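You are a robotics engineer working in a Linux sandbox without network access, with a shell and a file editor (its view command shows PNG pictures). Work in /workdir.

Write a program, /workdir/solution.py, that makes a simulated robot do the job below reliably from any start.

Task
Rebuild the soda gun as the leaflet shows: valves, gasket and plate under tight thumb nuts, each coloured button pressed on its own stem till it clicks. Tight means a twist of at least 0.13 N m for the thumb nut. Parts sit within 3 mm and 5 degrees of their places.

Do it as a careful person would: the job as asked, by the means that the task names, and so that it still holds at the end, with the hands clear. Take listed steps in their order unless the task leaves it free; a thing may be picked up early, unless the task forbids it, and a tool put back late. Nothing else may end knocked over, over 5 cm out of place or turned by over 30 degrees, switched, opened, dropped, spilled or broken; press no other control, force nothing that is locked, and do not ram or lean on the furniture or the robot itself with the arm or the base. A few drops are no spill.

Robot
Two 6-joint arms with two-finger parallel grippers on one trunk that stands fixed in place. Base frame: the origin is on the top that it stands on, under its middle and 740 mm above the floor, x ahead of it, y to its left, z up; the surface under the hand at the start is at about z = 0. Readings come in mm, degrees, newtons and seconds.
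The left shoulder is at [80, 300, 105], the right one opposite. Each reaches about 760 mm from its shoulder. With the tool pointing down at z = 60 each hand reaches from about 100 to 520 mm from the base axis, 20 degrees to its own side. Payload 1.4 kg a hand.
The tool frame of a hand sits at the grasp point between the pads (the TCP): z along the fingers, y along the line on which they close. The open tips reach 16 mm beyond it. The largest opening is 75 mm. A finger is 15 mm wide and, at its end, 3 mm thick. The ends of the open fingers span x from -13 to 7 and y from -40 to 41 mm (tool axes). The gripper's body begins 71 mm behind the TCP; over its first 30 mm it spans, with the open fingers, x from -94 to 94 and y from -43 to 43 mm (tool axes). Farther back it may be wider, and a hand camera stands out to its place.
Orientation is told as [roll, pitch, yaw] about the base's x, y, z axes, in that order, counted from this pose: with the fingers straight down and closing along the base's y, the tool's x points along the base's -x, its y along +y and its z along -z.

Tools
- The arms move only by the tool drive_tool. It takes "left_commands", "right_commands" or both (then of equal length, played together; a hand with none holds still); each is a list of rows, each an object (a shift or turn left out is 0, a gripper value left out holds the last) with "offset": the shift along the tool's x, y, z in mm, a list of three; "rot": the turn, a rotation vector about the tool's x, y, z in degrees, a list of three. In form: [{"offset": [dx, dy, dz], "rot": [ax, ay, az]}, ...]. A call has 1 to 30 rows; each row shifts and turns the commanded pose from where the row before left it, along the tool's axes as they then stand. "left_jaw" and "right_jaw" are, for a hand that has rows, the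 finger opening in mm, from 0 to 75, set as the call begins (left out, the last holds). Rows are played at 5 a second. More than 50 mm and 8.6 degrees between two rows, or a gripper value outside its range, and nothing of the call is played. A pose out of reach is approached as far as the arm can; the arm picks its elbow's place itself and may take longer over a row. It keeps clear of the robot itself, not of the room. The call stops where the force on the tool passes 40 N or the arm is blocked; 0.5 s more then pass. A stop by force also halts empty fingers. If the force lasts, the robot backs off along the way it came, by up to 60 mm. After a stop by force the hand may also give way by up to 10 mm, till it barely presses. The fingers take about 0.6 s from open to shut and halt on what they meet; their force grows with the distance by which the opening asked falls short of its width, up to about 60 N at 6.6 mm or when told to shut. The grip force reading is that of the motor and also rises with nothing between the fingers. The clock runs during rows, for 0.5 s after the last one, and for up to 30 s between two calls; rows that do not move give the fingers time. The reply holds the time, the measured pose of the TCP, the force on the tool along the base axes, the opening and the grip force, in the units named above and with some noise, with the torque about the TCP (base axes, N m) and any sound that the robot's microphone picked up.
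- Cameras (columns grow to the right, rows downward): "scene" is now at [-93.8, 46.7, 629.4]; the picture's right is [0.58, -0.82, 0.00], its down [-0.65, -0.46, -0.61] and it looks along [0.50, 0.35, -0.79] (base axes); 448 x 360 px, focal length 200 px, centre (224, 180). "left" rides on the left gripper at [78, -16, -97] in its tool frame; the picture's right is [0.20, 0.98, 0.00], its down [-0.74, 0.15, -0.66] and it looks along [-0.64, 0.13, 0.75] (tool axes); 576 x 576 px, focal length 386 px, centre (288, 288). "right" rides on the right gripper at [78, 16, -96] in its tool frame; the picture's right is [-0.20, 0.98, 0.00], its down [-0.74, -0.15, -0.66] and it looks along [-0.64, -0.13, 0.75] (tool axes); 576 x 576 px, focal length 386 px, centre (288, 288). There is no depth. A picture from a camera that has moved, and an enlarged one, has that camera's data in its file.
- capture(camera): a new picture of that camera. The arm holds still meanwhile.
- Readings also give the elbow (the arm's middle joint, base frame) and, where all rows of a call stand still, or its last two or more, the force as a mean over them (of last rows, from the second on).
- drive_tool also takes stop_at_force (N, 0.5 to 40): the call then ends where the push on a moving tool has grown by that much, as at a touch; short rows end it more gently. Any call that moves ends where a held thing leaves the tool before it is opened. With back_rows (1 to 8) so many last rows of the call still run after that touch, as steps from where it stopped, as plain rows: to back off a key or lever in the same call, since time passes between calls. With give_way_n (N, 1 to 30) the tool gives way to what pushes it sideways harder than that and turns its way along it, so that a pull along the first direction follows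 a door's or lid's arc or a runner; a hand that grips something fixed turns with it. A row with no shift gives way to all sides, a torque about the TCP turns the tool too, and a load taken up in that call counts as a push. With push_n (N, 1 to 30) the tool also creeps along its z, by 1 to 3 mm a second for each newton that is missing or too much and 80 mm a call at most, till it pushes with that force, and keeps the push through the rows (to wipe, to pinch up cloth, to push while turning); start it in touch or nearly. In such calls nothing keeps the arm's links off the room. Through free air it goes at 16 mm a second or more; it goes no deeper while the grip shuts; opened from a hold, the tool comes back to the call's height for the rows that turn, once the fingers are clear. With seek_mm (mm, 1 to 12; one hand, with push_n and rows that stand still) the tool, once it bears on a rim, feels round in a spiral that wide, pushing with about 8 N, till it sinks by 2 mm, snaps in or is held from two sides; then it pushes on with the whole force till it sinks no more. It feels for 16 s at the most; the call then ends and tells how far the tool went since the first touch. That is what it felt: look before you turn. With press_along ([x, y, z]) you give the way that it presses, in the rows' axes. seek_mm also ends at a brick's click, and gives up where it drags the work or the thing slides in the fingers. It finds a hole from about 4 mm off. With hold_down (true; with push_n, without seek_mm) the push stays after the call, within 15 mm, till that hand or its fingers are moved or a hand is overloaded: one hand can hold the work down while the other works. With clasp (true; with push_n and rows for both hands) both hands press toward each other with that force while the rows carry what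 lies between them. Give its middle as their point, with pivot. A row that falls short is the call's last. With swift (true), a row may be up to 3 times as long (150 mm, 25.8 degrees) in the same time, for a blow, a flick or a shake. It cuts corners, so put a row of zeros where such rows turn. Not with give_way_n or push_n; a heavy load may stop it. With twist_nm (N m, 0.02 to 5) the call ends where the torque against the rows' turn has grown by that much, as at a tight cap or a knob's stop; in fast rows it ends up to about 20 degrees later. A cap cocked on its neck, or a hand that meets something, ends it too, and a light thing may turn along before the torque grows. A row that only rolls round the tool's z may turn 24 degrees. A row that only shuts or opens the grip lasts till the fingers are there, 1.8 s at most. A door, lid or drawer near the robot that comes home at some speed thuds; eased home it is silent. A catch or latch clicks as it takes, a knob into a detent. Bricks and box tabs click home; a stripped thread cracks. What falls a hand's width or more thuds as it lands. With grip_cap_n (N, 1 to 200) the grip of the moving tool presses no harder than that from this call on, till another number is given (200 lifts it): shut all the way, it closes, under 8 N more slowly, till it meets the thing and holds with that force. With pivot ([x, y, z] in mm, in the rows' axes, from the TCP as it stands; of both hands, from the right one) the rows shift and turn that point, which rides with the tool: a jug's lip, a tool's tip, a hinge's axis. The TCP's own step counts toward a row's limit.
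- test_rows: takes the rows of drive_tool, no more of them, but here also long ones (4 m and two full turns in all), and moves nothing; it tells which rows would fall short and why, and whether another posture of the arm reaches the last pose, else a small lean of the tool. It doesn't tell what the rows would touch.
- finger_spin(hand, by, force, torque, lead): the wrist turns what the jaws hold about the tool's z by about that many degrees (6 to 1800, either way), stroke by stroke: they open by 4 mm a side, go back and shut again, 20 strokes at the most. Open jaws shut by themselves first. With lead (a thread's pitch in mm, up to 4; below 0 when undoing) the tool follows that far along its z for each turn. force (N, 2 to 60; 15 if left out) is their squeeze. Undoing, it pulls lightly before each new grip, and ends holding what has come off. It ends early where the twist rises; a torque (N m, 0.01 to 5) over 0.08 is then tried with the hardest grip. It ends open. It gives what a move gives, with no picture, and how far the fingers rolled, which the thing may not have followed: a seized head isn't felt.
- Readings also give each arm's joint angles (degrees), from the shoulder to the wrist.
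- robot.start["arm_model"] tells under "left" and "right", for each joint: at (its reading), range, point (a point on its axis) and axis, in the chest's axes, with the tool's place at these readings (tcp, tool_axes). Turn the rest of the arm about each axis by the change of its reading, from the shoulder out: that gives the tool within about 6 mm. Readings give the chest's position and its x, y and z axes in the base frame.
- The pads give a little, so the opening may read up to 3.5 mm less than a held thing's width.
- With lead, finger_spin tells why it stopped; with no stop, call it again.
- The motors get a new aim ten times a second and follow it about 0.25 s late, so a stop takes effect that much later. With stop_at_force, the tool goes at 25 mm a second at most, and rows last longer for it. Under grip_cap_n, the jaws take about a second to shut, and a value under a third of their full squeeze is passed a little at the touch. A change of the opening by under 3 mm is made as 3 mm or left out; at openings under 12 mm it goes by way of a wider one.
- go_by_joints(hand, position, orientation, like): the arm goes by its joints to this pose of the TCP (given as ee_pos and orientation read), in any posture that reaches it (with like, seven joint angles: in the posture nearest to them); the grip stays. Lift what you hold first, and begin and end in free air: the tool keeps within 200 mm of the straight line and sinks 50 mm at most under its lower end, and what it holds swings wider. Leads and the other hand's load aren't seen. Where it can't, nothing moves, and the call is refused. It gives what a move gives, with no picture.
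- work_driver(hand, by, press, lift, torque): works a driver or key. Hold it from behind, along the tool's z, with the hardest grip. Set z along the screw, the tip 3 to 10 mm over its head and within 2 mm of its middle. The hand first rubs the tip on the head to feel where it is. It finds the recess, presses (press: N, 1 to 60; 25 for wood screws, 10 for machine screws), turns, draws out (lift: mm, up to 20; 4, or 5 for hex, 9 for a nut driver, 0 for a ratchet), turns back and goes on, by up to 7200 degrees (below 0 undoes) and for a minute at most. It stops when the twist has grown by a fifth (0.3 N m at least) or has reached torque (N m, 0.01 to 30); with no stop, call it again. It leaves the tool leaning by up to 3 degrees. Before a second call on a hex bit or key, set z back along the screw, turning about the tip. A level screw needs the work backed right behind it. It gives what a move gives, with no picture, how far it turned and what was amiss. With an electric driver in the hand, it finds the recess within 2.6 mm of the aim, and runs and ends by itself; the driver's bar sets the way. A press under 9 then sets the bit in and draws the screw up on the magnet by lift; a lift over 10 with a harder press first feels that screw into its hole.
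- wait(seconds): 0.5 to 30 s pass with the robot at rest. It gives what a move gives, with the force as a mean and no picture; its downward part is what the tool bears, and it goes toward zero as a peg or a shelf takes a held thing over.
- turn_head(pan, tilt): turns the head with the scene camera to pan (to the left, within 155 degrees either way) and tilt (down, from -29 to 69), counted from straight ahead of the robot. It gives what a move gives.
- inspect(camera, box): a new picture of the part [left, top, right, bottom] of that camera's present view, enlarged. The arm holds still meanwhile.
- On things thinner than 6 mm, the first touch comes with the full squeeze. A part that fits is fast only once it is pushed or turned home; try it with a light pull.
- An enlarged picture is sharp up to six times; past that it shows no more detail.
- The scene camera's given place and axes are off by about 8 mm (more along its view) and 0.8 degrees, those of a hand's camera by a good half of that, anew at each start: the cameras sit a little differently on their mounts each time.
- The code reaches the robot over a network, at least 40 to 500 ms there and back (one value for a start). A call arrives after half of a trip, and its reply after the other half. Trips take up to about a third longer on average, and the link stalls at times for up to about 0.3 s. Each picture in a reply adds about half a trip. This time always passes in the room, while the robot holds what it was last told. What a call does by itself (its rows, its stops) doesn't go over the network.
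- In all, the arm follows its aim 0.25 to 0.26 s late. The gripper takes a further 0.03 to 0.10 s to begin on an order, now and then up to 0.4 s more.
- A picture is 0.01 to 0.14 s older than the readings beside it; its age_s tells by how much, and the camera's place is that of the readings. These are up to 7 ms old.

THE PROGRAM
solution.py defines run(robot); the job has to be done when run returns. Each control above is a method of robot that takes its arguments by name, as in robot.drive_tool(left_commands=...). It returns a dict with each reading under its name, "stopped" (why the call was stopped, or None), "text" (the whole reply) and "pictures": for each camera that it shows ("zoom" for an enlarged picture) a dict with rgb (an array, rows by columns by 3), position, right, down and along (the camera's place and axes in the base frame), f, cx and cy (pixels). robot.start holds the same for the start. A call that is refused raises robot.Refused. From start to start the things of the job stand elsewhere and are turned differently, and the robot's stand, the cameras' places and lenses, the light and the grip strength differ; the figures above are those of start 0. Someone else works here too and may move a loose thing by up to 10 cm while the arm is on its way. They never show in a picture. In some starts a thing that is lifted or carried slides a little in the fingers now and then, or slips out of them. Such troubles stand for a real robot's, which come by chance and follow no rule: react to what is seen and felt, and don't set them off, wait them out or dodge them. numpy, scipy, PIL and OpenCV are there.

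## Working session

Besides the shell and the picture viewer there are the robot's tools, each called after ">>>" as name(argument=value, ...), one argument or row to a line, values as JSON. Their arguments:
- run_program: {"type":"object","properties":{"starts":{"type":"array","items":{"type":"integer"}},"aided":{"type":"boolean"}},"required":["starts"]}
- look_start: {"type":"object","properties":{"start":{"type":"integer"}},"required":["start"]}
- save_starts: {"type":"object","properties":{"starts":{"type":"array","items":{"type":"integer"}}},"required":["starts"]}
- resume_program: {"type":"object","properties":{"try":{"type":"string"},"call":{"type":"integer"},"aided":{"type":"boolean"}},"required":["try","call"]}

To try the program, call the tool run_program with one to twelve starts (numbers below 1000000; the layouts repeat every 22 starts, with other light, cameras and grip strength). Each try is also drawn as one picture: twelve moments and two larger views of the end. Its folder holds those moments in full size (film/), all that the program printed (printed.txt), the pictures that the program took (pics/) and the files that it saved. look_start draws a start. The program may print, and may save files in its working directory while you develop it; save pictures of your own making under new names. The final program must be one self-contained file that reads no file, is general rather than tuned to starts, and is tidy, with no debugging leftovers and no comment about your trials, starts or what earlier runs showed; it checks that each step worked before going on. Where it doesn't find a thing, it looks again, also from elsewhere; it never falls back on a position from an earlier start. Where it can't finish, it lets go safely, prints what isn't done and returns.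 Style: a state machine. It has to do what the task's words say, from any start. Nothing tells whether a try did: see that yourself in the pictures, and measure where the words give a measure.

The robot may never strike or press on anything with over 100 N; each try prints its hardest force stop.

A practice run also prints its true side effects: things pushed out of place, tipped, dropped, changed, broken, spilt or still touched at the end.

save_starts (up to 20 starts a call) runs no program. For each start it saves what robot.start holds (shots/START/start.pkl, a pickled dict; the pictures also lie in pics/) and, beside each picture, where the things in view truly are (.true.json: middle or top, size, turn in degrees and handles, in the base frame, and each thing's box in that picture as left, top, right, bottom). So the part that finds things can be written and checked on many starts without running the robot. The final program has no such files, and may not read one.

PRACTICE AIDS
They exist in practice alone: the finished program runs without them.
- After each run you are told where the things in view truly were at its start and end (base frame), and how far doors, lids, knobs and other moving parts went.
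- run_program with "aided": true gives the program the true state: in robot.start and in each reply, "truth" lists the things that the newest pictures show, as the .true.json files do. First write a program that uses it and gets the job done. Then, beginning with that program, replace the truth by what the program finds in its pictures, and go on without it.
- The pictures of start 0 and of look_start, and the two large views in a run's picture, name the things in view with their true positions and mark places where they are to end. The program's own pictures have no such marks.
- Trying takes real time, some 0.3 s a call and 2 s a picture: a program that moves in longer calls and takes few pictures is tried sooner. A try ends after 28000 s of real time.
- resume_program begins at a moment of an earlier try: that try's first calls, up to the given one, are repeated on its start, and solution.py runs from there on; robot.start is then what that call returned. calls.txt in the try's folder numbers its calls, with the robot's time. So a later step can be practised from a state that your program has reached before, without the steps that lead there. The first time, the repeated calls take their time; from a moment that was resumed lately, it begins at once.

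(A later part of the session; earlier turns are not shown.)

```bash
cd /workdir; cat src/h_job.py
```

```text
# --------------------------------------------------------------------------------------- job

class Job:
    """The state machine. Each state is a method that does one step and returns the next state."""

    SETBACKS = 14
    TOURS = 3
    # Where to aim beside the measured place, along the hand's x and y, each time a part has not gone in.
    OFFSETS = [(0, 0), (0, 0), (1.5, 0), (-1.5, 0), (0, 1.5), (0, -1.5), (3, 0), (-3, 0)]
    STROKES = 30
    TIGHT_NM = 0.3

    def __init__(self, robot):
        self.robot = robot
        self.hand = Hand(robot)
        self.bench = Bench(self.hand)
        self.planner, self.scout = Planner(self.bench), Scout(self.bench)
        self.seat = self.part = self.grasp = self.hold = self.goal = self.way_out = None
        self.last_place, self.regauged = None, False
        self.setbacks = self.tours = self.misses = 0

    def run(self, state):
        while state is not None:
            try:
                state = state()
            except (Trouble, self.robot.Refused) as trouble:
                state = self.setback(trouble)

    @property
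    def held(self):
        """The part where the hand now holds it."""
        return replace(self.part, pose=self.hand.pose @ self.hold)

    @property
    def load(self):
        """The corners of the held part in the tool's frame, or None."""
        return None if self.hold is None else carried(self.hold, self.part.shape.corners())

    # States that find the work.

    def survey(self):
        """Calibrates the arm, and finds the gun and the parts."""
        views = self.bench.calibrate()
        self.bench.furnish(views)
        self.scout.take_stock(views)
        self.scout.sight_gun()
        return self.choose

    def choose(self):
        """Takes up the leaflet's first step that is not done, and picks a part for it."""
        seat = next((seat for seat in self.bench.seats if not seat.done), None)
        if seat is None:
            return self.finish
        if seat is not self.seat:
            self.seat, self.setbacks, self.tours = seat, 0, 0
            self.last_place = seat.pose[:3, 3] if self.last_place is None else self.last_place
        parts = self.bench.parts_for(seat)
        if not parts:
            return self.search
        self.part = parts[0]
        return self.check if seat.bears(self.part) else self.approach

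    def search(self):
        """Looks for a part that is not where it was, or has not been seen yet."""
        if self.scout.search(self.seat, self.last_place, self.tours):
            return self.choose
        self.tours += 1
        if self.tours < self.TOURS:
            return self.search
        print(f"No {self.seat.kind} is to be found.")
        return self.finish

    # States that fetch a part.

    def approach(self):
        """Chooses a grasp and goes to where the part is well seen. After three failures, seeks another."""
        self.part.attempts += 1
        if self.part.attempts > 3:
            self.scout.phantoms.append(self.part)
            self.lose(self.part)
            return self.choose
        self.grasp = self.planner.taking(self.part, self.seat, whim=1.5 * self.setbacks)
        self.bench.travel(self.planner.vantage(self.part, self.grasp),
                          left_jaw=self.grasp.opening if self.grasp else 30)
        return self.aim

    def aim(self):
        """Looks whether the part is still there, and whether the grasp still suits it."""
        planned = self.grasp
        self.scout.glance(self.part.middle)
        seen = self.scout.confirm(self.part)
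        if seen is None:
            self.lose(self.part)
            raise Trouble(f"the {self.seat.kind} is not where it was")
        if planned is None:
            raise Trouble(f"there is no way to take the {self.seat.kind}")
        self.part, self.grasp = seen, replace(planned, part=seen)
        change = inverse(planned.pose) @ self.grasp.pose
        room = self.bench.room(self.grasp.back(seen.shape.grip.overhang), planned.opening,
                               self.bench.solids(without=seen))
        if (seen.kind != self.seat.kind or room < -0.7 or length(change[:3, 3]) > 10
                or length(turn_of(change[:3, :3])) > 10 or abs(seen.tilt - planned.part.tilt) > 10):
            raise Trouble(f"the {self.seat.kind} calls for another grasp")
        return self.take

    def take(self):
        """Goes down, grips the part and lifts it."""
        hand, grasp, grip = self.hand, self.grasp, self.part.shape.grip
        if length((hand.pose - grasp.back(LOOK_BACK))[:3, 3]) > 20 or hand.pose[:3, 0] @ grasp.pose[:3, 0] < 0.97:
            self.bench.travel(grasp.back(LOOK_BACK))
        self.way_out = grasp.back(LOOK_BACK)
        hand.reach(grasp.back(10), within=1.0)
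        hand.reach(grasp.pose, within=0.7)
        hand.grip(grip.width, grip.force)
        self.hold = squeezed(self.part.shape, inverse(hand.pose) @ self.part.pose)
        self.misses, self.regauged = 0, False
        self.bench.forget(self.part)
        hand.move(self.way_out, step=8)
        self.way_out = None
        return self.carry

    def carry(self):
        """Brings the part over its seat, if it can go on as it is held."""
        self.goal = self.planner.putting(self.part.shape, self.hold, [(0, self.seat.pose, 0)],
                                         self.bench.solids(), confirm=True)[1]
        if self.goal is None or self.misses >= len(self.OFFSETS):
            return self.put_aside
        self.hover(self.seat.depth + HOVER)
        return self.gauge

    def gauge(self):
        """Measures how the part sits in the fingers."""
        before, hold = self.hold, self.scout.gauge(self.part, self.hold, trust=0.01)
        if not self.regauged and (hold is None or self.misses >= 2):
            return self.regauge
        if hold is not None:
            self.hold = hold
        if abs(wrapped(lean_of(self.hold) - lean_of(before))) > 6 or length((self.hold - before)[:3, 3]) > 5:
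            raise Trouble(f"the {self.seat.kind} has slid in the fingers")
        return self.insert

    def regauge(self):
        """Measures that once more over the bare table, where the part shows best."""
        self.regauged = True
        self.hover_aside()
        hold = self.scout.gauge(self.part, self.hold, trust=0.002)
        if hold is None:
            return self.put_aside
        self.hold = hold
        return self.carry

    def put_aside(self):
        """Sets the part down, so that it can be taken anew."""
        self.hover_aside()
        self.hand.reach(shifted(self.goal, 8 * UP))
        self.hand.nudge(-12 * UP, step=2)
        self.last_place, self.tours = self.held.middle, 0
        self.let_go()
        self.setbacks += 1
        return self.search if self.setbacks < self.SETBACKS else self.finish

    # States that fit a part.

    def insert(self):
        """Lines the part up with its seat and lowers it, feeling whether it goes in."""
        hand, seat = self.hand, self.seat
        rim = self.scout.rim(seat, self.held)
        goal = seat.shape.nearest(self.held.pose, rim) @ inverse(self.hold)
        goal = shifted(goal, turn(UP * (bearing(goal[:3, 1]) - 90)) @ [*self.OFFSETS[self.misses], 0])
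        self.way_out, hand.clicked = shifted(goal, HOVER * UP), False
        hand.reach(shifted(goal, 3 * UP), within=0.3)
        for way, sunk in ((17, 3.5), (seat.depth - 3, seat.depth - seat.shape.grip.overhang - 4.5)):
            hand.nudge(-UP * way, step=2)
            if (goal - hand.pose)[2, 3] < sunk and not (seat.shape is BUTTON and hand.clicked):
                self.misses += 1
                raise Trouble(f"the {seat.kind} has not gone in")
        if seat.shape is BUTTON:
            return self.press
        self.let_go()
        self.bench.admit(replace(self.part, pose=seat.pose))
        return self.check

    def press(self):
        """Presses the held button on its stem till it clicks."""
        hand = self.hand
        while not hand.clicked and hand.overdrive < 50 and hand.nudge(-5 * UP, step=2):
            pass
        clicked = hand.clicked
        self.let_go()
        self.bench.admit(replace(self.part, pose=self.seat.pose))
        if not clicked:
            raise Trouble(f"the {self.seat.kind} has not clicked")
        self.seat.fast = True
        return self.check

    def check(self):
        """Looks whether the part sits on its seat, if need be from other sides."""
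        bench, seat = self.bench, self.seat
        place = seat.pose[:3, 3]
        self.part = bench.parts_for(seat)[0]
        for spin in (None, 0, -70, 70):
            if spin is not None:
                bench.travel(tool_pose(place * [1, 1, 0] + 125 * UP, bench.arm.azimuth(place) + spin), left_jaw=60)
            seen = self.scout.seated(seat)
            if seen is not None:
                break
        else:
            self.lose(self.part)
            raise Trouble(f"the {seat.kind} is not on its seat")
        bench.admit(replace(self.part, pose=seen.pose))
        if seat.shape in (NUT, BUTTON) and not seat.fast:
            return self.regrip
        seat.done = True
        print(f"The {seat.kind} is in place.")
        return self.choose

    def regrip(self):
        """Takes a nut or a button that sits loose on its seat from straight above."""
        hand, seat, grip = self.hand, self.seat, self.seat.shape.grip
        place = seat.pose[:3, 3]
        pose = tool_pose(place + UP * (grip.height + (2.5 if seat.shape is NUT else 8)),
                         self.bench.arm.azimuth(place) + (85 if seat.shape is NUT else 0))
        self.goal, self.way_out = pose, shifted(pose, 30 * UP)
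        self.bench.travel(self.way_out, left_jaw=grip.width + 10)
        hand.reach(pose)
        if seat.shape is NUT:
            return self.tighten
        hand.grip(grip.width, grip.force)
        return self.press

    def tighten(self):
        """Screws the nut down stroke by stroke, till it bears the twist asked for."""
        hand, start = self.hand, self.goal

        def stroke(angle):
            return shifted(turned(start, -UP * angle, start[:3, 3]), -4 * UP)

        def twist():
            return abs(hand.reply["left_wrist_torque"][2])

        for _ in range(self.STROKES):
            hand.grip(NUT.grip.width, 200)
            if not hand.move(stroke(170), twist_nm=0.25):
                for _ in range(7):
                    aim = hand.aim
                    hand.play([hand.joints_for(turned(aim, -4 * UP, aim[:3, 3]))] * 4)
                    self.seat.fast = twist() >= self.TIGHT_NM
                    if self.seat.fast:
                        hand.play([hand.joints] * 2)
                        self.let_go()
                        return self.check
            hand.release(NUT.grip.width + 10)
            hand.move(start)
            hand.settle(start, within=1.0)
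        raise Trouble("the thumb nut does not get tight")

    # States that deal with trouble, and the end.

    def setback(self, trouble):
        print(f"Setback: {trouble}.")
        self.setbacks += 1
        if isinstance(trouble, Slip):
            self.hold, self.last_place, self.tours = None, self.hand.pose[:3, 3], 0
        return self.recover if self.setbacks < self.SETBACKS else self.finish

    def recover(self):
        """Backs the hand away from what it worked on, and goes on from how things now stand."""
        hand, way_out, self.way_out = self.hand, self.way_out, None
        if way_out is not None:
            hand.ease()
            if self.hold is None:
                hand.release(self.seat.shape.grip.width + 8)
            hand.move(way_out, step=8)
        elif self.setbacks > 2:
            self.bench.travel(self.bench.lookout(*HOME), self.load)
        if not self.bench.seats:
            return self.survey
        return self.choose if self.hold is None else self.carry

    def finish(self):
        """Puts down what the hand may hold, takes the hand clear and tells what is left to do."""
        steps = [self.recover] if self.hold is None else [self.recover, self.put_aside]
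        for step in steps + [lambda: self.bench.travel(self.bench.lookout(*HOME), left_jaw=40)]:
            with suppress(Trouble, self.robot.Refused):
                step()
        left = [seat.kind for seat in self.bench.seats if not seat.done] if self.bench.seats else ["everything"]
        print("Not done: " + ", ".join(left) + "." if left else "The soda gun is rebuilt.")

    # Moves that several states share.

    def hover(self, height):
        """Carries the part to that height over the goal."""
        self.bench.travel(shifted(self.goal, UP * height), self.load)

    def hover_aside(self):
        """Carries the part over a spare place, or else over the one that it was taken from."""
        solids = self.bench.solids()
        places = self.planner.spare_places(self.part, solids)
        goal = self.planner.putting(self.part.shape, self.hold, places, solids, confirm=True)[1]
        self.goal = self.grasp.pose if goal is None else goal
        self.hover(30)

    def let_go(self):
        self.hand.ease()
        self.hand.release(self.part.shape.grip.width + 8)
        self.hold = self.way_out = None
        self.hand.nudge(30 * UP, step=10, rest=1)

    def lose(self, part):
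        self.last_place, self.tours = part.middle, 0
        self.bench.forget(self.part)


def run(robot):
    job = Job(robot)
    job.run(job.survey)
```

```bash
cd /workdir; cat src/a_geometry.py src/b_arm.py
```

```text
"""Rebuilds the soda gun with the left arm: valves, gasket, plate, thumb nuts and buttons.

Lengths are in mm, angles in degrees and poses are 4 x 4 matrices. The arm's readings are some
millimetres and degrees off, so the program first calibrates arm and hand camera on the holes of
the gun, the gasket and the plate. All places are then told in that calibrated frame, in which
the table is the plane z = 0.
"""
import heapq
import itertools
from contextlib import suppress
from dataclasses import dataclass, replace
from functools import cache, cached_property

import cv2
import numpy as np
from numpy.lib.stride_tricks import sliding_window_view
from scipy import ndimage
from scipy.optimize import least_squares
from scipy.spatial import ConvexHull
from scipy.spatial.transform import Rotation

# ---------------------------------------------------------------------------------- geometry

UP = np.array([0.0, 0.0, 1.0])
FINGERS_DOWN = np.diag([-1.0, 1.0, -1.0])


def turn(vector):
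    """The rotation matrix of a rotation vector."""
    return cv2.Rodrigues(np.radians(np.array(vector, float)))[0]


def turn_of(rotation):
    """The rotation vector of a rotation matrix."""
    return Rotation.from_matrix(rotation).as_rotvec(degrees=True)


def frame(rotation=None, origin=(0, 0, 0)):
    pose = np.eye(4)
    pose[:3, 3] = origin
    if rotation is not None:
        pose[:3, :3] = rotation
    return pose


def flat_frame(x, y, yaw, z=0.0):
    return frame(turn(UP * yaw), (x, y, z))


def inverse(pose):
    return frame(pose[:3, :3].T, -pose[:3, :3].T @ pose[:3, 3])


def carried(pose, points):
    """Points of the pose's frame, told in the frame that the pose is told in."""
    return np.asarray(points, float) @ pose[:3, :3].T + pose[:3, 3]


def shifted(pose, offset):
    return frame(pose[:3, :3], pose[:3, 3] + offset)


def turned(pose, vector, pivot):
    rotation = turn(vector)
    return frame(rotation @ pose[:3, :3], pivot + rotation @ (pose[:3, 3] - pivot))


def tool_pose(point, yaw, pitch=0.0):
    """A pose of the tool. A negative pitch swings the fingers away from the camera's side."""
    return frame(turn(UP * yaw) @ turn([0, pitch, 0]) @ FINGERS_DOWN, point)


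def bearing(vector):
    return np.degrees(np.arctan2(vector[1], vector[0]))


def heading(angle):
    return np.array([np.cos(np.radians(angle)), np.sin(np.radians(angle)), 0.0])


def wrapped(angle, period=360):
    return (angle + period / 2) % period - period / 2


def length(vectors):
    return np.linalg.norm(vectors, axis=-1)


def unit(vectors):
    return vectors / (length(vectors)[..., None] + 1e-12)


def box(*spans):
    """The corners of a box with these spans along x, y and z."""
    return np.array(list(itertools.product(*spans)), float)


def loft(*sections):
    """The corners of a body with these cross sections: y, half the width, bottom and top."""
    return np.concatenate([box((-half, half), [y], (low, high)) for y, half, low, high in sections])


class Solid:
    """A convex obstacle."""

    def __init__(self, corners):
        self.corners = corners
        self.planes = np.unique(ConvexHull(corners).equations.round(5), axis=0)
        self.low, self.high = corners.min(axis=0), corners.max(axis=0)

    def distance(self, points):
        return (points @ self.planes[:, :3].T + self.planes[:, 3]).max(axis=-1)

    def hides(self, eye, points):
        """For each point, whether the solid lies between it and the eye."""
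        here, there = (np.atleast_2d(p) @ self.planes[:, :3].T + self.planes[:, 3] for p in (points, eye))
        crossing = here / (here - there + 1e-9)
        enter = np.where(here > 0, np.where(there > 0, 2, crossing), 0).max(axis=1)
        return enter < np.where((here <= 0) & (there > 0), crossing, 1).min(axis=1)


def clearance(solids, points, margins=0.0, enough=12.0):
    """The least room that the points have beyond their margins, as far as it matters."""
    margins = np.broadcast_to(margins, len(points))
    low, high = (points - margins[:, None]).T, (points + margins[:, None]).T
    lowest, highest, least = low.min(axis=1), high.max(axis=1), enough
    for solid in solids:
        if np.all(lowest < solid.high + enough) and np.all(highest > solid.low - enough):
            near = low[2] < solid.high[2] + enough
            least = min(least, (solid.distance(points[near]) - margins[near]).min())
    return least


def in_sight(solids, eye, points):
    """For each point, whether the eye sees it past the solids."""
    points = np.atleast_2d(points)
    low, high = np.minimum(points.min(axis=0), eye), np.maximum(points.max(axis=0), eye)
    seen = np.ones(len(points), bool)
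    for solid in solids:
        if (low < solid.high).all() and (high > solid.low).all():
            seen &= ~solid.hides(eye, points)
    return seen


class Trouble(Exception):
    """A step has not worked."""


class Slip(Trouble):
    """What the hand held is no longer in it."""


# --------------------------------------------------------------------------------------- arm

class Arm:
    """The left arm's kinematics, and the errors that lie between its readings and the truth."""

    JOINTS = [0, 1, 3, 4, 5, 6]
    PLAY_WIDTH = 0.12
    STRAIGHTEST = 28
    # Each group of errors: what to expect, and how far off that may be.
    ERRORS = {
        "mount shift": ([0, 0, 0], [4, 4, 5]),
        "mount turn": ([0, 0, 0], [0.5, 0.5, 0.5]),
        "offset": ([0, 0, 0, 0, 0, 0], [0.01, 0.6, 0.6, 3, 2, 2]),
        "sag": ([0, 0.11, 0.24, 0.17, 0.47, 0], [0.01, 0.08, 0.1, 0.1, 0.2, 0.01]),
        "play": ([0.12, 0, 0, 0, 0.05, 0.03], [0.05, 0.02, 0.02, 0.02, 0.04, 0.04]),
        "base tilt": ([0, 0], [0.5, 0.8]),
        "base height": ([0], [10]),
    }

    def __init__(self, start):
        model = start["arm_model"]["left"]
        chest = frame(np.array(start["chest axes"]).T, start["chest position"])
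        self.home = np.array(model["at"])[self.JOINTS]
        self.limits = np.array(model["range"], float)[self.JOINTS]
        self.points = carried(chest, model["point"])[self.JOINTS]
        self.axes = unit(np.array(model["axis"])[self.JOINTS] @ chest[:3, :3].T)
        self.tool = chest @ frame(turn(turn_of(np.array(model["tool_axes"]).T)), model["tcp"])
        self.foot = self.points[0] * [1, 1, 0]
        self.given_mount = inverse(read_pose(start)) @ camera_pose(start["pictures"]["left"])
        self.expected, self.spread = (
            np.concatenate([group[k] for group in self.ERRORS.values()]) for k in (0, 1))
        self.set_errors(self.expected)

    def set_errors(self, values):
        self.values = np.array(values, float)
        ends = np.cumsum([len(group[0]) for group in self.ERRORS.values()])
        self.error = error = dict(zip(self.ERRORS, np.split(self.values, ends[:-1])))
        self.mount = shifted(turned(self.given_mount, error["mount turn"], self.given_mount[:3, 3]),
                             error["mount shift"])
        self.base = shifted(turned(frame(), [*error["base tilt"], 0], self.foot),
                            UP * error["base height"])
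        # The pictures leave open where the whole scene lies: the TCP's first reading settles it.
        self.base[:2, 3] += (self.tool - self.true_pose(self.home, 0))[:2, 3]

    def chain(self, joints):
        """The tool's pose, and a point and the axis of each joint."""
        pose, points, axes = frame(), [], []
        for point, axis, angle in zip(self.points, self.axes, joints - self.home):
            points.append(carried(pose, point))
            axes.append(pose[:3, :3] @ axis)
            rotation = turn(axis * angle)
            pose = pose @ frame(rotation, point - rotation @ point)
        return pose @ self.tool, np.array(points), np.array(axes)

    def pose(self, joints):
        return self.chain(joints)[0]

    def azimuth(self, point):
        return bearing(point - self.foot)

    def solve(self, pose):
        """The joint angles that give the pose, or None if it is too far away."""
        azimuth = self.azimuth(carried(pose, [-44, 0, -131]))
        spin = wrapped(bearing(pose[:3, 1]) - 90 - azimuth)
        joints = np.array([-azimuth, 26, 90, 60, 90, spin])
        for _ in range(25):
            now, points, axes = self.chain(joints)
            miss = np.r_[pose[:3, 3] - now[:3, 3], turn_of(pose[:3, :3] @ now[:3, :3].T)]
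            if np.abs(miss).max() < 2e-3:
                return joints
            slope = np.vstack([np.radians(np.cross(axes, now[:3, 3] - points).T), axes.T])
            step = np.linalg.solve(slope.T @ slope + 1e-3 * np.eye(6), slope.T @ miss)
            joints = joints + step * min(1, 25 / np.abs(step).max())
        return None

    def bend(self, joints, slack):
        """By how much the links stand off the motors' readings."""
        tool, points, axes = self.chain(joints)
        hand = carried(tool, [0, 0, -110])
        weights = [hand, 0.45 * points[2] + 0.25 * points[3] + 0.3 * hand,
                   (points[3] + hand) / 2, hand, hand, points[5]]
        levers = np.sum(np.cross(weights - points, -UP) * axes, axis=1) / 100
        return self.error["offset"] + self.error["sag"] * levers - self.error["play"] * slack

    def true_pose(self, joints, slack):
        return self.base @ self.pose(joints + self.bend(joints, slack))

    def links(self, joints):
        """The angles that the links truly stand at, erring by 3 mm towards the arm's foot."""
        pose = self.true_pose(joints, 0)
        links = self.solve(shifted(pose, -3 * heading(self.azimuth(pose[:3, 3]))))
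        return joints if links is None else links

    def joints_for(self, pose, slack=0.0, margin=2.0):
        """The readings at which the tool truly has that pose, or None if it is out of reach."""
        links = self.solve(inverse(self.base) @ pose)
        if links is None:
            return None
        joints = links - self.bend(links - self.error["offset"], slack)
        inside = (joints > self.limits[:, 0] + margin) & (joints < self.limits[:, 1] - margin)
        return joints if inside.all() and joints[2] > self.STRAIGHTEST + 3 * margin else None

    def leeway(self, joints):
        """About how far the hand is from where the robot would stop it short of its own arm."""
        pose, points, _ = self.chain(joints)
        skin, gaps = carried(pose, hand_points(20)[0][::12]), []
        for start, end, radius in ((points[1], points[2], 40), (self.foot, self.foot + 100 * UP, 62)):
            shares = np.clip((skin - start) @ (end - start) / length(end - start) ** 2, 0, 1)
            gaps.append(length(skin - start - np.outer(shares, end - start)).min() - radius)
        return min(gaps)

    def within_reach(self, pose):
        """The pose, with the fingers swung outward as far as the reach demands."""
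        across = np.cross(heading(self.azimuth(pose[:3, 3])), UP)
        for lean in range(0, 60, 3):
            leaning = turned(pose, across * lean, pose[:3, 3])
            if self.joints_for(leaning) is not None:
                return leaning
        raise Trouble("a place is out of reach")


def read_pose(reply):
    rotation = Rotation.from_euler("xyz", reply["left_orientation"], degrees=True).as_matrix()
    return frame(rotation @ FINGERS_DOWN, reply["left_ee_pos"])


def camera_pose(picture):
    axes = np.array([picture["right"], picture["down"], picture["along"]]).T
    return frame(turn(turn_of(axes)), picture["position"])


def row_between(start, goal):
    step = inverse(start) @ goal
    return {"offset": step[:3, 3].tolist(), "rot": turn_of(step[:3, :3]).tolist()}


class Hand:
    """Moves the left hand to true poses and takes its camera's pictures."""

    ROW_SHIFT, ROW_TURN, ROWS = 45.0, 8.0, 30

    def __init__(self, robot):
        self.robot = robot
        self.arm = Arm(robot.start)
        self.reply = robot.start
        self.joints = self.arm.solve(read_pose(robot.start))
        self.command = self.joints
        self.slack = np.zeros(6)
        self.droop = 0.0
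        self.held_width = None
        self.clicked = False

    @property
    def pose(self):
        return self.arm.true_pose(self.joints, self.slack)

    @property
    def aim(self):
        return self.arm.true_pose(self.command, self.slack)

    @property
    def opening(self):
        return self.reply["left_opening"]

    @property
    def overdrive(self):
        """How far the aim lies below what the hand bears on. Each mm presses by about 0.6 N."""
        return (self.pose - self.aim)[2, 3] + self.droop

    def update(self, reading):
        joints = self.arm.solve(reading)
        self.slack = np.clip(self.slack + (joints - self.joints) / Arm.PLAY_WIDTH, -1, 1)
        self.joints = joints

    def note(self, reply, command=None):
        """Takes in a reply. Without a command, the robot is taken to aim where it stands."""
        self.reply = reply
        self.update(read_pose(reply))
        self.command = self.joints if command is None else command
        self.clicked |= any(sound in str(reply.get("heard")) for sound in ("snap", "click"))
        if self.held_width and (self.opening < self.held_width / 2 or "left the tool" in reply["text"]):
            self.held_width = None
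            raise Slip("a part has slipped out of the hand")

    def rows(self, path):
        """The rows that lead through these joint angles, each with the angles that it ends at."""
        rows, start = [], self.command
        for goal in path:
            for count in itertools.count(1):
                stages = np.linspace(start, goal, count + 1)
                poses = [self.arm.pose(joints) for joints in stages]
                leg = [row_between(a, b) for a, b in zip(poses, poses[1:])]
                if all(length(row["offset"]) < self.ROW_SHIFT and length(row["rot"]) < self.ROW_TURN
                       for row in leg):
                    break
            rows += zip(leg, stages[1:])
            start = goal
        return rows

    def play(self, path, **options):
        """Drives through these joint angles. Tells whether it got to the end."""
        rows = self.rows(path)
        for first in range(0, len(rows), self.ROWS):
            batch = rows[first:first + self.ROWS]
            reply = self.robot.drive_tool(left_commands=[row for row, _ in batch], **options)
            cut = bool(reply["stopped"]) or "out of reach" in reply["text"]
            self.note(reply, None if cut else batch[-1][1])
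            if cut:
                return False
        return True

    def joints_for(self, pose):
        joints = self.arm.joints_for(pose, self.slack, margin=0.3)
        if joints is None:
            raise Trouble("a place is out of reach")
        return joints

    def straight(self, start, goal, step):
        """The joint angles along a straight line."""
        shift = goal[:3, 3] - start[:3, 3]
        swing = turn_of(goal[:3, :3] @ start[:3, :3].T)
        count = int(max(1, np.ceil(length(shift) / step), np.ceil(length(swing) / 7)))
        return [self.joints_for(shifted(turned(start, swing * part, start[:3, 3]), shift * part))
                for part in np.arange(1, count + 1) / count]

    def allows(self, path):
        """Whether the robot would drive through these joint angles without meeting itself."""
        picks = np.unique(np.linspace(0, len(path) - 1, self.ROWS).round().astype(int))
        poses = [self.arm.pose(joints) for joints in [self.command] + [path[k] for k in picks]]
        rows = [row_between(a, b) for a, b in zip(poses, poses[1:])]
        return "fall short" not in self.robot.test_rows(left_commands=rows)["text"]

    def fly(self, path, **options):
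        """Drives through free air, where the arm comes to rest near the place that it aims at."""
        if not self.play(path + path[-1:], **options):
            raise Trouble("the arm was held up on its way")
        if length((self.arm.pose(self.command) - self.arm.pose(self.joints))[:3, 3]) > 8:
            self.command = self.joints

    def settle(self, goal, within=0.3):
        """Makes up for the softness and friction of the joints, in free air."""
        made_up = np.zeros(3)
        for attempt in range(8):
            miss = (goal - self.pose)[:3, 3]
            if length(miss * [1, 1, 0.5]) < within * (1 + attempt / 4):
                break
            made_up += miss
            if length(made_up) > 15 or not self.play([self.command + self.joints_for(goal) - self.joints] * 2):
                raise Trouble("something is in the hand's way")
        self.droop = (self.aim - self.pose)[2, 3]

    def nudge(self, shift, step=4.0, rest=2, **options):
        """Shifts the aim, also beyond what the hand can follow."""
        path = self.straight(self.aim, shifted(self.aim, shift), step)
        return self.play(path + path[-1:] * rest, **options)

    def ease(self):
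        """Takes the aim back to the hand's height, so that it no longer presses."""
        self.nudge(UP * max(self.overdrive, 0), step=8)

    def move(self, goal, step=20.0, rest=1, **options):
        """Shifts the aim by the way from the hand to the goal. Tells whether nothing stopped it."""
        path = [joints + self.command - self.joints for joints in self.straight(self.pose, goal, step)]
        return self.play(path + path[-1:] * rest, **options)

    def reach(self, goal, within=0.6):
        """Goes straight and slowly to a pose in free air, and comes to rest there."""
        if not self.move(goal, step=max(length((goal - self.pose)[:3, 3]) / 4, 4)):
            raise Trouble("the arm was held up on its way")
        self.settle(goal, within)

    def grip(self, width, force):
        self.play([self.command] * (6 + int(width / 15)), left_jaw=0, grip_cap_n=force)
        if not -3.6 < self.opening - width < 3.5:
            raise Trouble("the jaws have not caught the part")
        self.held_width, self.clicked = width, False

    def release(self, opening):
        self.held_width = None
        self.play([self.command] * 3, left_jaw=opening)

    def look(self, point=None, width=None):
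        """A picture; given a point, an enlarged one of that many mm around it."""
        if point is None:
            picture = self.robot.capture(camera="left")["pictures"]["left"]
        else:
            whole = self.robot.start["pictures"]["left"]
            size = whole["rgb"].shape[1::-1]
            seen = carried(inverse(self.pose @ self.arm.mount), point)
            half = np.clip(whole["f"] * width / 2 / max(seen[2], 1), min(size) / 12, min(size) / 2)
            middle = seen[:2] / max(seen[2], 1) * whole["f"] + [whole["cx"], whole["cy"]]
            middle = np.clip(middle, half, np.subtract(size, half))
            corner = np.floor(middle - half).astype(int).tolist()
            box = corner + [value + int(2 * half) for value in corner]
            picture = self.robot.inspect(camera="left", box=box)["pictures"]["zoom"]
        self.update(camera_pose(picture) @ inverse(self.arm.given_mount))
        return View(picture, self.arm, self.joints, self.slack, self.opening)
```

```bash
cd /workdir; cat src/e_bench.py src/g_planner.py
```

```text
# ------------------------------------------------------------------------------------- bench

# Places to look over the table from: azimuth and radius from the arm's foot, height, and the
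# hand's turn and pitch.
LOOKOUTS = [(0, 220, 145, 0, 0), (0, 290, 145, 0, 0), (-25, 290, 135, 0, 0), (-55, 280, 135, 0, 0),
            (-70, 200, 135, 0, 0), (-40, 160, 135, 0, 0), (0, 150, 135, -90, 0),
            (0, 150, 135, 0, 0), (0, 150, 135, 90, 0), (45, 160, 135, 0, 0),
            (75, 220, 135, 0, 0), (60, 320, 135, 0, 0), (45, 270, 135, 0, 0),
            (20, 270, 135, 0, 0), (22, 370, 135, 0, 0), (44, 400, 135, 0, -10),
            (27, 450, 140, 0, -12), (8, 400, 135, 0, -10), (-14, 400, 135, 0, -10),
            (-34, 400, 135, 0, -10), (-15, 370, 135, -80, 0), (15, 370, 135, -90, 0),
            (-8, 370, 135, 90, 0), (-5, 320, 215, 0, -20)]
HOME = (0, 190, 150, 0, 0)

# The gun in its cradle, from the table under the middle of its bores. Its head points along y.
CRADLE = loft((-100, 40, 0, 3), (140, 40, 0, 3))
GUN_BODY = loft((-92, 30, 25, 66), (92, 30, 25, 66))
GUN_HEAD = loft((92, 27, 25, 64), (126, 21.5, 35, 64), (136, 13, 38, 64))
GUN_FITTINGS = [loft((-92, 27, 25, 64), (-108, 17, 30, 60)),
                loft((-108, 11, 38, 60), (-145, 11, 0, 58), (-160, 11, 0, 40)),
                loft((-167, 8, 0, 6), (-157, 18, 0, 6), (-141, 18, 0, 6), (-131, 8, 0, 6)),
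                box((-35, 35), (54, 71), (0, 55)), box((-35, 35), (-71, -54), (0, 55)),
                box((-2.5, 2.5), (73.5, 78.5), (66, 86)), box((-2.5, 2.5), (-78.5, -73.5), (66, 86))]
# The room that is left to the things of the neighbouring workplace, in the same frame.
NEIGHBOURS = [box((-135, -45), (-700, -288), (0, 88)), box((-45, 62), (-700, -288), (0, 45)),
              box((-45, 400), (-700, -338), (0, 60))]
# What the gasket or the plate lies on at first, from the table under its middle.
REST = [box((-30, 30), (55, 65), (0, 12)), box((-30, 30), (-65, -55), (0, 12)),
        box((-6, 6), (-55, 55), (0, 12))]
HOLDER = box((-37.5, 37.5), (-82.5, 82.5), (0, 18))
ARM_BASE = np.r_[box((-100, 37), (-102, 102), (0, 12)), box((-100, 37), (-42, 42), [68])]

# The leaflet's steps: kind, shape and place of each part, the heights of its foot where it comes
# to rest and where it first meets the gun, and what it meets there.
BUTTON_BORES = {"white": 3, "yellow": 2, "green": 1, "brown": 0, "purple": 7, "orange": 6, "blue": 5, "red": 4}
LEAFLET = ([("valve", SPOOL, bore, 46.3, 66, BORE) for bore in BORES]
           + [("gasket", GASKET, 0, 66, 86, None), ("plate", PLATE, 0, 68.5, 86, None)]
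           + [("thumb nut", NUT, stud, 77.3, 86, STUD) for stud in STUDS]
           + [(f"{colour} button", BUTTON, BORES[k], 76.5, 83.4, STEM) for colour, k in BUTTON_BORES.items()])
NUT_TRAVEL = 4.9


class Bench:
    """What stands on the table, as far as the hand camera has seen it."""

    def __init__(self, hand):
        self.hand, self.arm = hand, hand.arm
        cover = np.r_[BORES, STUDS]
        self.gun = Panel("gun", BORES, 5.3, 66.0, 0.06)
        self.holder = Panel("holder", hole_grid(40, 42), 5.8, 18.0, 0.15)
        self.covers = {sheet: Panel(sheet.name, cover, 4.0, 12 + sheet.height, 0.15)
                       for sheet in (GASKET, PLATE)}
        self.parts, self.seats, self.fixtures, self.ledges = [], [], [], []
        self.table_colour = None

    def lookout(self, azimuth, radius, height, spin, pitch):
        point = self.arm.foot + heading(azimuth) * radius + UP * height
        return self.arm.within_reach(tool_pose(point, azimuth + spin, pitch))

    def facing(self, point, spin, pitch, distance=66):
        """A pose from which the point is seen a little beyond the fingertips."""
        pose = tool_pose(point, self.arm.azimuth(point) + spin, pitch)
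        return shifted(pose, -pose[:3, :3] @ [22, -5, distance])

    def calibrate(self):
        """Looks over the table and calibrates the arm. Returns the pictures."""
        hand, views, sightings, tips = self.hand, [], [], {-1: [], 1: []}
        panels = [self.gun, *self.covers.values()]

        def look_from(pose):
            wanted = [side for side in tips if len(tips[side]) < 2]
            self.travel(pose, left_jaw=75 if wanted else 4)
            view = hand.look()
            views.append(view)
            for panel in panels:
                pairs = panel.discover([view], 7)
                if pairs:
                    panel.pose = pose_from(pairs)
                    sightings.append(panel.sighting(view, pairs))
            for side in wanted:
                place = fingertip_place(side, hand.opening)
                points = carried(view.tool, place + [[8, 0, 8], [-8, 0, -12]])
                if bluer(*sample(cv2.blur(view.rgb, (5, 5)), view.pixels(points))):
                    zoom = hand.look(carried(hand.pose, place), 40)
                    pixel = fingertip(zoom, side)
                    if pixel is not None:
                        tips[side].append((place, zoom.sights(pixel)))

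        for place in LOOKOUTS:
            look_from(self.lookout(*place))
        glimpse = max((self.gun.discover([view], 5) for view in views), key=len)
        if not glimpse:
            raise Trouble("the gun is not to be seen")
        middle = pose_from(glimpse)[:3, 3]
        for spin, pitch in ((-100, 0), (-55, 12), (0, -28), (0, 0), (55, 12), (100, -10)):
            look_from(self.arm.within_reach(self.facing(middle, spin, pitch)))
        if self.gun.pose is None:
            raise Trouble("the gun's bores are not to be made out")
        for _ in range(2):
            calibrate(self.arm, sightings, tips[-1] + tips[1])
            for view in views:
                view.place(self.arm)
            sightings = [panel.sighting(view, panel.recognise(view))
                         for view, panel in itertools.product(views, panels)
                         if panel.pose is not None and len(panel.recognise(view)) >= 3]
        pairs = self.holder.discover(views, 5, 0.04)
        self.holder.pose = pose_from(pairs) if pairs else None
        return views

    def at_gun(self, points):
        """Points that are told from the table under the gun's middle."""
        return carried(self.gun.footing, points)

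    def bare(self, view, points):
        """For points of the table: whether the picture shows the bare table there."""
        colours = sample(cv2.blur(view.rgb, (3, 3)), view.pixels(points))
        like_table = length(tint(colours) - tint(self.table_colour)) < 0.11
        return like_table & (colours[..., 2] > 30) & view.inside(view.pixels(points))

    def furnish(self, views):
        """Sets up the obstacles, the sheets and the seats."""
        colours = np.concatenate([view.rgb[:300:8, ::8].reshape(-1, 3) for view in views])
        warmth = tint(colours)[:, 0]
        self.table_colour = np.median(colours[warmth < np.percentile(warmth, 40)], axis=0)
        self.ledges = [Solid(self.at_gun(corners)) for corners in (CRADLE, GUN_BODY, GUN_HEAD)]
        self.fixtures = [Solid(self.at_gun(corners)) for corners in GUN_FITTINGS + NEIGHBOURS]
        self.fixtures += [Solid(self.arm.foot + ARM_BASE), self.leaflet(views)]
        if self.holder.pose is not None:
            self.ledges.append(Solid(carried(self.holder.footing, HOLDER)))
        for sheet, panel in self.covers.items():
            if panel.pose is not None:
                self.parts.append(Part(sheet, shifted(panel.pose, -UP * sheet.height)))
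                self.fixtures += [Solid(carried(panel.footing, corners)) for corners in REST]
        self.seats = [Seat(kind, shape, self.gun.footing @ frame(None, place + UP * rest), rim - rest, mark)
                      for kind, shape, place, rest, rim, mark in LEAFLET]

    def leaflet(self, views):
        """The leaning leaflet behind the gun: it stands where no picture shows the bare table."""
        ahead, aside = np.arange(140, 230, 2.0), np.arange(-60, 360, 4.0)
        points = self.at_gun(box(ahead, aside, [0]))
        bare = np.any([self.bare(view, points) & (view.scale(points) > 1.1) for view in views], axis=0)
        bare = ndimage.binary_opening(bare.reshape(len(ahead), -1), np.ones((2, 2)))
        end = aside[np.argmax(np.cumsum(0.25 - bare[ahead > 190].mean(axis=0)))] + 6
        rows = bare[:, (aside < end - 15) & (aside > end - 300)].mean(axis=1)
        foot = ahead[np.argmax(np.cumsum(rows - 0.12))] - 4
        return Solid(self.at_gun(np.r_[box((foot, foot + 200), (-750, end), [0]),
                                       box([foot + 193], (-750, end), [265])]))

    def supports(self):
        """The things with a flat top that a part can rest on."""
        return self.ledges + [part.solid for part in self.parts if part.shape not in ROUND]

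    def solids(self, without=None):
        return self.fixtures + self.ledges + [part.solid for part in self.parts if part is not without]

    def sockets(self):
        """A part for each free hole, stem and stud that one could stand in or on."""
        stage = next(seat.shape for seat in self.seats if not seat.done)
        parts = [Part(stage, seat.pose) for seat in self.seats if seat.shape is stage and not seat.done]
        if self.holder.pose is not None and stage is SPOOL:
            parts += [Part(SPOOL, frame(None, hole - 12.5 * UP))
                      for hole in carried(self.holder.pose, self.holder.holes)]
        return parts

    def fitted(self, part):
        return any(seat.done and seat.bears(part) for seat in self.seats)

    def parts_for(self, seat):
        """The parts that can go on a seat, the most promising first."""
        parts = [part for part in self.parts if part.kind == seat.kind and not any(
            other.bears(part) for other in self.seats if other is not seat and other.kind == seat.kind)]
        return sorted(parts, key=lambda part: (not seat.bears(part), part.attempts, part.tilt > 20, -part.score))

    def admit(self, part):
        """Enters a part in the list, in place of whatever was thought to be there."""
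        def same(other):
            if part.shape in ROUND and other.shape in ROUND:
                return length(other.middle - part.middle) < 9.5 and not self.fitted(other)
            return other.shape is part.shape

        self.parts = [other for other in self.parts if not same(other)] + [part]

    def forget(self, part):
        self.parts = [other for other in self.parts if other is not part]

    def room(self, pose, opening, solids, load=None):
        """How much more than it needs the hand has around it, with the points of what it holds."""
        points, margins = hand_points(round(opening))
        if load is not None:
            points, margins = np.r_[points, load], np.r_[margins, np.full(len(load), 1.0)]
        points = carried(pose, points)
        return min(clearance(solids, points, margins), (points[:, 2] - margins).min() + 0.5)

    def route(self, start, goal, load=None, height=130):
        """The joint angles on the way up, across and down, high enough to clear everything."""
        hand, arm, solids = self.hand, self.arm, self.solids()

        def raised(pose, level):
            rise, outward = max(level - pose[2, 3], 0), heading(arm.azimuth(pose[:3, 3]))
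            cramped = 165 - (pose[:3, 3] - arm.foot) @ outward
            shift = UP * rise + outward * np.clip(cramped, 0, 2 * max(pose[2, 3] + rise - 80, 0))
            return arm.within_reach(shifted(pose, shift * (rise > 0)))

        def climb(pose, level):
            count = int(np.ceil(max(level - pose[2, 3], 0) / 25))
            return [hand.joints_for(raised(pose, z)) for z in np.linspace(pose[2, 3], level, count + 1)]

        for level in np.arange(height, 300, 15):
            up, down = climb(start, level), climb(goal, level)[::-1]
            count = int(np.ceil(np.abs(up[-1] - down[0]).max() / 5))
            across = [raised(arm.true_pose(joints, 0), level)
                      for joints in np.linspace(up[-1], down[0], count + 1)[1:-1]]
            if all(self.room(pose, hand.opening, solids, load) > 9 for pose in across):
                return up[1:] + [hand.joints_for(pose) for pose in across] + down
        raise Trouble("there is no way to a place")

    def travel(self, goal, load=None, **options):
        self.hand.fly(self.route(self.hand.pose, goal, load), **options)


# ----------------------------------------------------------------------------------- planner

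LOOK_BACK = 45.0
HOVER = 14.0


def cheapest(options, *tests):
    """The least cost and its option. Each test adds to the cost, and is made only if it matters."""
    heap = [(cost, k, 0, option) for k, (cost, option) in enumerate(options)]
    heapq.heapify(heap)
    while heap:
        cost, k, stage, option = heapq.heappop(heap)
        if stage == len(tests):
            return cost, option
        cost += tests[stage](option)
        if cost < np.inf:
            heapq.heappush(heap, (cost, k, stage + 1, option))
    return np.inf, None


def squeezed(shape, hold):
    """The pose in the tool's frame that the shut jaws bring a part to."""
    point, axis = carried(hold, UP * shape.grip.height), hold[:3, 2]
    swing = np.degrees(np.cross(axis, unit(axis * [1, 0, 1])))
    return shifted(turned(hold, swing, point), point * [0, -1, 0])


def lean_of(hold):
    """By how much a held part leans when the fingers point straight down."""
    return -bearing([-hold[2, 2], hold[0, 2]])


def holding(hold, foot, yaw, tilt=0.0):
    """The tool's pose at which the held part has its foot there, with that tilt."""
    pose = tool_pose(foot, yaw, wrapped(tilt - lean_of(hold)))
    return shifted(pose, -pose[:3, :3] @ hold[:3, 3])


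@dataclass(eq=False)
class Grasp:
    """A way to take a part. The hand comes and goes upright, or slanted along its fingers.

    The yaw counts from the way that the part points, unless it is round and stands.
    """
    part: Part
    yaw: float
    pitch: float
    roll: float
    aside: float
    slanted: bool
    opening: float

    @cached_property
    def pose(self):
        part = self.part
        if part.shape not in ROUND:
            pose = part.pose @ tool_pose([0, self.aside, -3.5], self.yaw, self.pitch) @ frame(None, -16 * UP)
            floor = 0.0
        else:
            yaw = self.yaw + part.lying * bearing(part.pose[:3, 2])
            pose = (tool_pose(carried(part.pose, UP * part.shape.grip.height), yaw, self.pitch)
                    @ frame(turn([self.roll, 0, 0])) @ frame(None, [-self.aside, 0, -8]))
            floor = part.solid.low[2] + 2.4
        tips = carried(pose, np.concatenate(hand_pieces(self.opening)[4:]))[:, 2].min()
        return shifted(pose, UP * max(floor - tips, 0))

    @cached_property
    def hold(self):
        return squeezed(self.part.shape, inverse(self.pose) @ self.part.pose)

    def back(self, distance):
        return shifted(self.pose, distance * (-self.pose[:3, 2] if self.slanted else UP))


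class Planner:
    """Chooses how to take a part and how to put it down."""

    def __init__(self, bench):
        self.bench, self.hand, self.arm = bench, bench.hand, bench.arm
        self.chance = np.random.default_rng(0)
        self.refusals = 0

    def awkwardness(self, pose):
        """The cost of an arm's posture."""
        joints = self.arm.joints_for(pose)
        if joints is None:
            return np.inf
        leeway = self.arm.leeway(joints)
        if leeway < 35:
            leeway = min(leeway, self.arm.leeway(self.arm.links(joints)))
        return max(10 - leeway, 0) / 4 + max(45 - joints[2], 0) / 8 if leeway > -10 else np.inf

    def tightness(self, poses, opening, solids):
        """The cost of passing near things on the way out from the first pose."""
        least = 3.0
        for pose in poses:
            least = min(least, self.bench.room(pose, opening, solids)
                        - min(length((pose - poses[0])[:3, 3]) / 15, 4))
            if least < 0:
                return np.inf
        return 2 * (3 - least)

    def blindness(self, pose, part):
        """The cost of not seeing all of a part from a pose."""
        eye = (pose @ self.arm.mount)[:3, 3]
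        share = in_sight(self.bench.solids(without=part), eye, part.axis + UP).mean()
        return 4 * (1 - share) if share > 0.4 else np.inf

    def refusal(self, above, pose):
        """No cost if the robot lets the hand go to the first pose and on to the second one.

        Near its own arm the robot is also asked about the way that the hand will truly take.
        """
        try:
            path = self.bench.route(self.hand.pose, above) + self.hand.straight(above, pose, 15)
        except Trouble:
            return np.inf
        paths = [path]
        if self.arm.leeway(path[-1]) < 45:
            paths.append(path[:-7] + [self.arm.links(joints) for joints in path[-7:]])
        self.refusals = 0 if all(map(self.hand.allows, paths)) else self.refusals + 1
        if self.refusals and self.refusals % 20 == 0:
            raise Trouble("the robot refuses all ways from here")
        return np.inf if self.refusals else 0

    def putting(self, shape, hold, places, solids, confirm=False):
        """The cost and the tool's pose for putting a part on the best of these places.

        A place is a cost, an upright pose for the part's foot, and the part's tilt.
        """
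        def above(pose, height=34):
            return shifted(pose, UP * height)

        options = []
        for cost, place, tilt in places:
            azimuth = self.arm.azimuth(place[:3, 3])
            spins = (range(-135, 136, 15) if shape in ROUND
                     else wrapped(bearing(place[:3, 0]) + np.array([-90, 90]) - azimuth))
            pitch = abs(wrapped(tilt - lean_of(hold)))
            options += [(cost + abs(spin) / 60 + max(pitch - 24, 0) / 7,
                         holding(hold, place[:3, 3], azimuth + spin, tilt)) for spin in spins if pitch < 75]
        tests = [self.awkwardness, lambda pose: self.awkwardness(above(pose)),
                 lambda pose: self.tightness([above(pose, 4 + shape.grip.overhang), above(pose)],
                                             shape.grip.width + 8, solids)]
        if confirm:
            tests.append(lambda pose: self.refusal(above(pose), pose))
        return cheapest(options, *tests)

    def spare_places(self, part, solids):
        """Places for a part that has to be taken anew on its way: a sheet's rest, or free table."""
        if part.shape not in ROUND:
            panel = self.bench.covers[part.shape]
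            return [(8, part.pose if panel.pose is None else shifted(panel.footing, 12 * UP), 0)]
        points = [self.arm.foot + radius * heading(azimuth)
                  for radius in range(170, 420, 30) for azimuth in range(-70, 71, 7)]
        rooms = [clearance(solids, point + np.outer([8, 30], UP), enough=60) for point in points]
        best = np.argsort(-np.array(rooms) + 8 * self.chance.random(len(points)))[:4]
        ways = [(8, 0, 0)] + [(cost, side * tilt, part.shape.radius)
                              for side in (-1, 1) for cost, tilt in ((20, 90), (22, 105))]
        return [(cost, frame(None, points[k] + UP * height), tilt) for k in best for cost, tilt, height in ways]

    def grasps(self, part, whim):
        """All ways to take a part, each with its cost. A whim makes for other choices."""
        azimuth = self.arm.azimuth(part.middle)
        if part.shape not in ROUND:
            facing, ways = bearing(part.pose[:3, 0]), [(-90, 90), range(-24, 25, 8), [0], (0, -14, 14, -28, 28)]
        elif part.lying:
            facing, ways = bearing(part.pose[:3, 2]), [(0, 180), range(-44, 45, 4), [0], (0, 3)]
        else:
            facing, ways = 0, [azimuth + np.arange(-135, 136, 15), range(-40, 41, 8), (0, -10, 10, -20, 20), (0, 3)]
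        whims = {yaw: whim * self.chance.random() for yaw in ways[0]}
        for yaw, pitch, roll, aside, slanted, play in itertools.product(*ways, (False, True), (12, 7)):
            if pitch or roll or not slanted:
                cost = (abs(wrapped(facing + yaw - azimuth)) / 60 + abs(pitch) / 10 + abs(roll) / 4
                        + abs(aside) / 2 + slanted / 2 + (12 - play) / 4 + whims[yaw])
                yield cost, Grasp(part, yaw, pitch, roll, aside, slanted, part.shape.grip.width + play)

    def taking(self, part, seat, whim=0.0):
        """The best grasp for bringing a part to its seat, or else nearer to that; or None."""
        others = self.bench.solids(without=part)
        places, known = [(0, seat.pose, 0)] + self.spare_places(part, others), {}

        def way_out(grasp):
            poses = [grasp.back(distance) for distance in (part.shape.grip.overhang, 15, 30, LOOK_BACK)]
            poses += [shifted(poses[-1], UP * rise) for rise in (25, 50) if poses[-1][2, 3] + rise < 130]
            load = carried(grasp.hold, part.shape.corners())
            if grasp.slanted and any(clearance(others, carried(grasp.back(distance), load)) < 0.5
                                     for distance in (4, 15, 30)):
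                return np.inf
            return self.tightness(poses, grasp.opening, others + [part.solid] * (part.shape in ROUND))

        def onward(grasp):
            key = round(lean_of(grasp.hold)), *grasp.hold[:3, 3].round()
            if key not in known:
                known[key] = self.putting(part.shape, grasp.hold, places, others)[0]
            return known[key]

        return cheapest(self.grasps(part, whim), lambda grasp: self.awkwardness(grasp.pose),
                        lambda grasp: self.awkwardness(grasp.back(LOOK_BACK)),
                        lambda grasp: min(self.blindness(grasp.back(LOOK_BACK), part), 7), way_out, onward,
                        lambda grasp: self.refusal(grasp.back(LOOK_BACK), grasp.pose))[1]

    def vantage(self, part, grasp):
        """A pose from which a part is well seen: if it can be, just short of the grasp."""
        if grasp is not None and self.blindness(grasp.back(LOOK_BACK), part) < np.inf:
            return grasp.back(LOOK_BACK)
        options = [(abs(spin) / 100 + abs(pitch) / 20 + distance / 40,
                    self.bench.facing(part.middle, spin, pitch, distance))
                   for spin, pitch, distance in itertools.product(
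                       range(-120, 121, 15), range(-30, 31, 15), (66, 90, 115))]
        pose = cheapest(options, lambda pose: 3 * self.blindness(pose, part), self.awkwardness,
                        lambda pose: 3 * self.tightness([shifted(pose, -8 * UP)], 30, self.bench.solids()),
                        lambda pose: self.refusal(pose, pose))[1]
        if pose is None:
            raise Trouble(f"there is no way to see the {part.kind}")
        return pose
```

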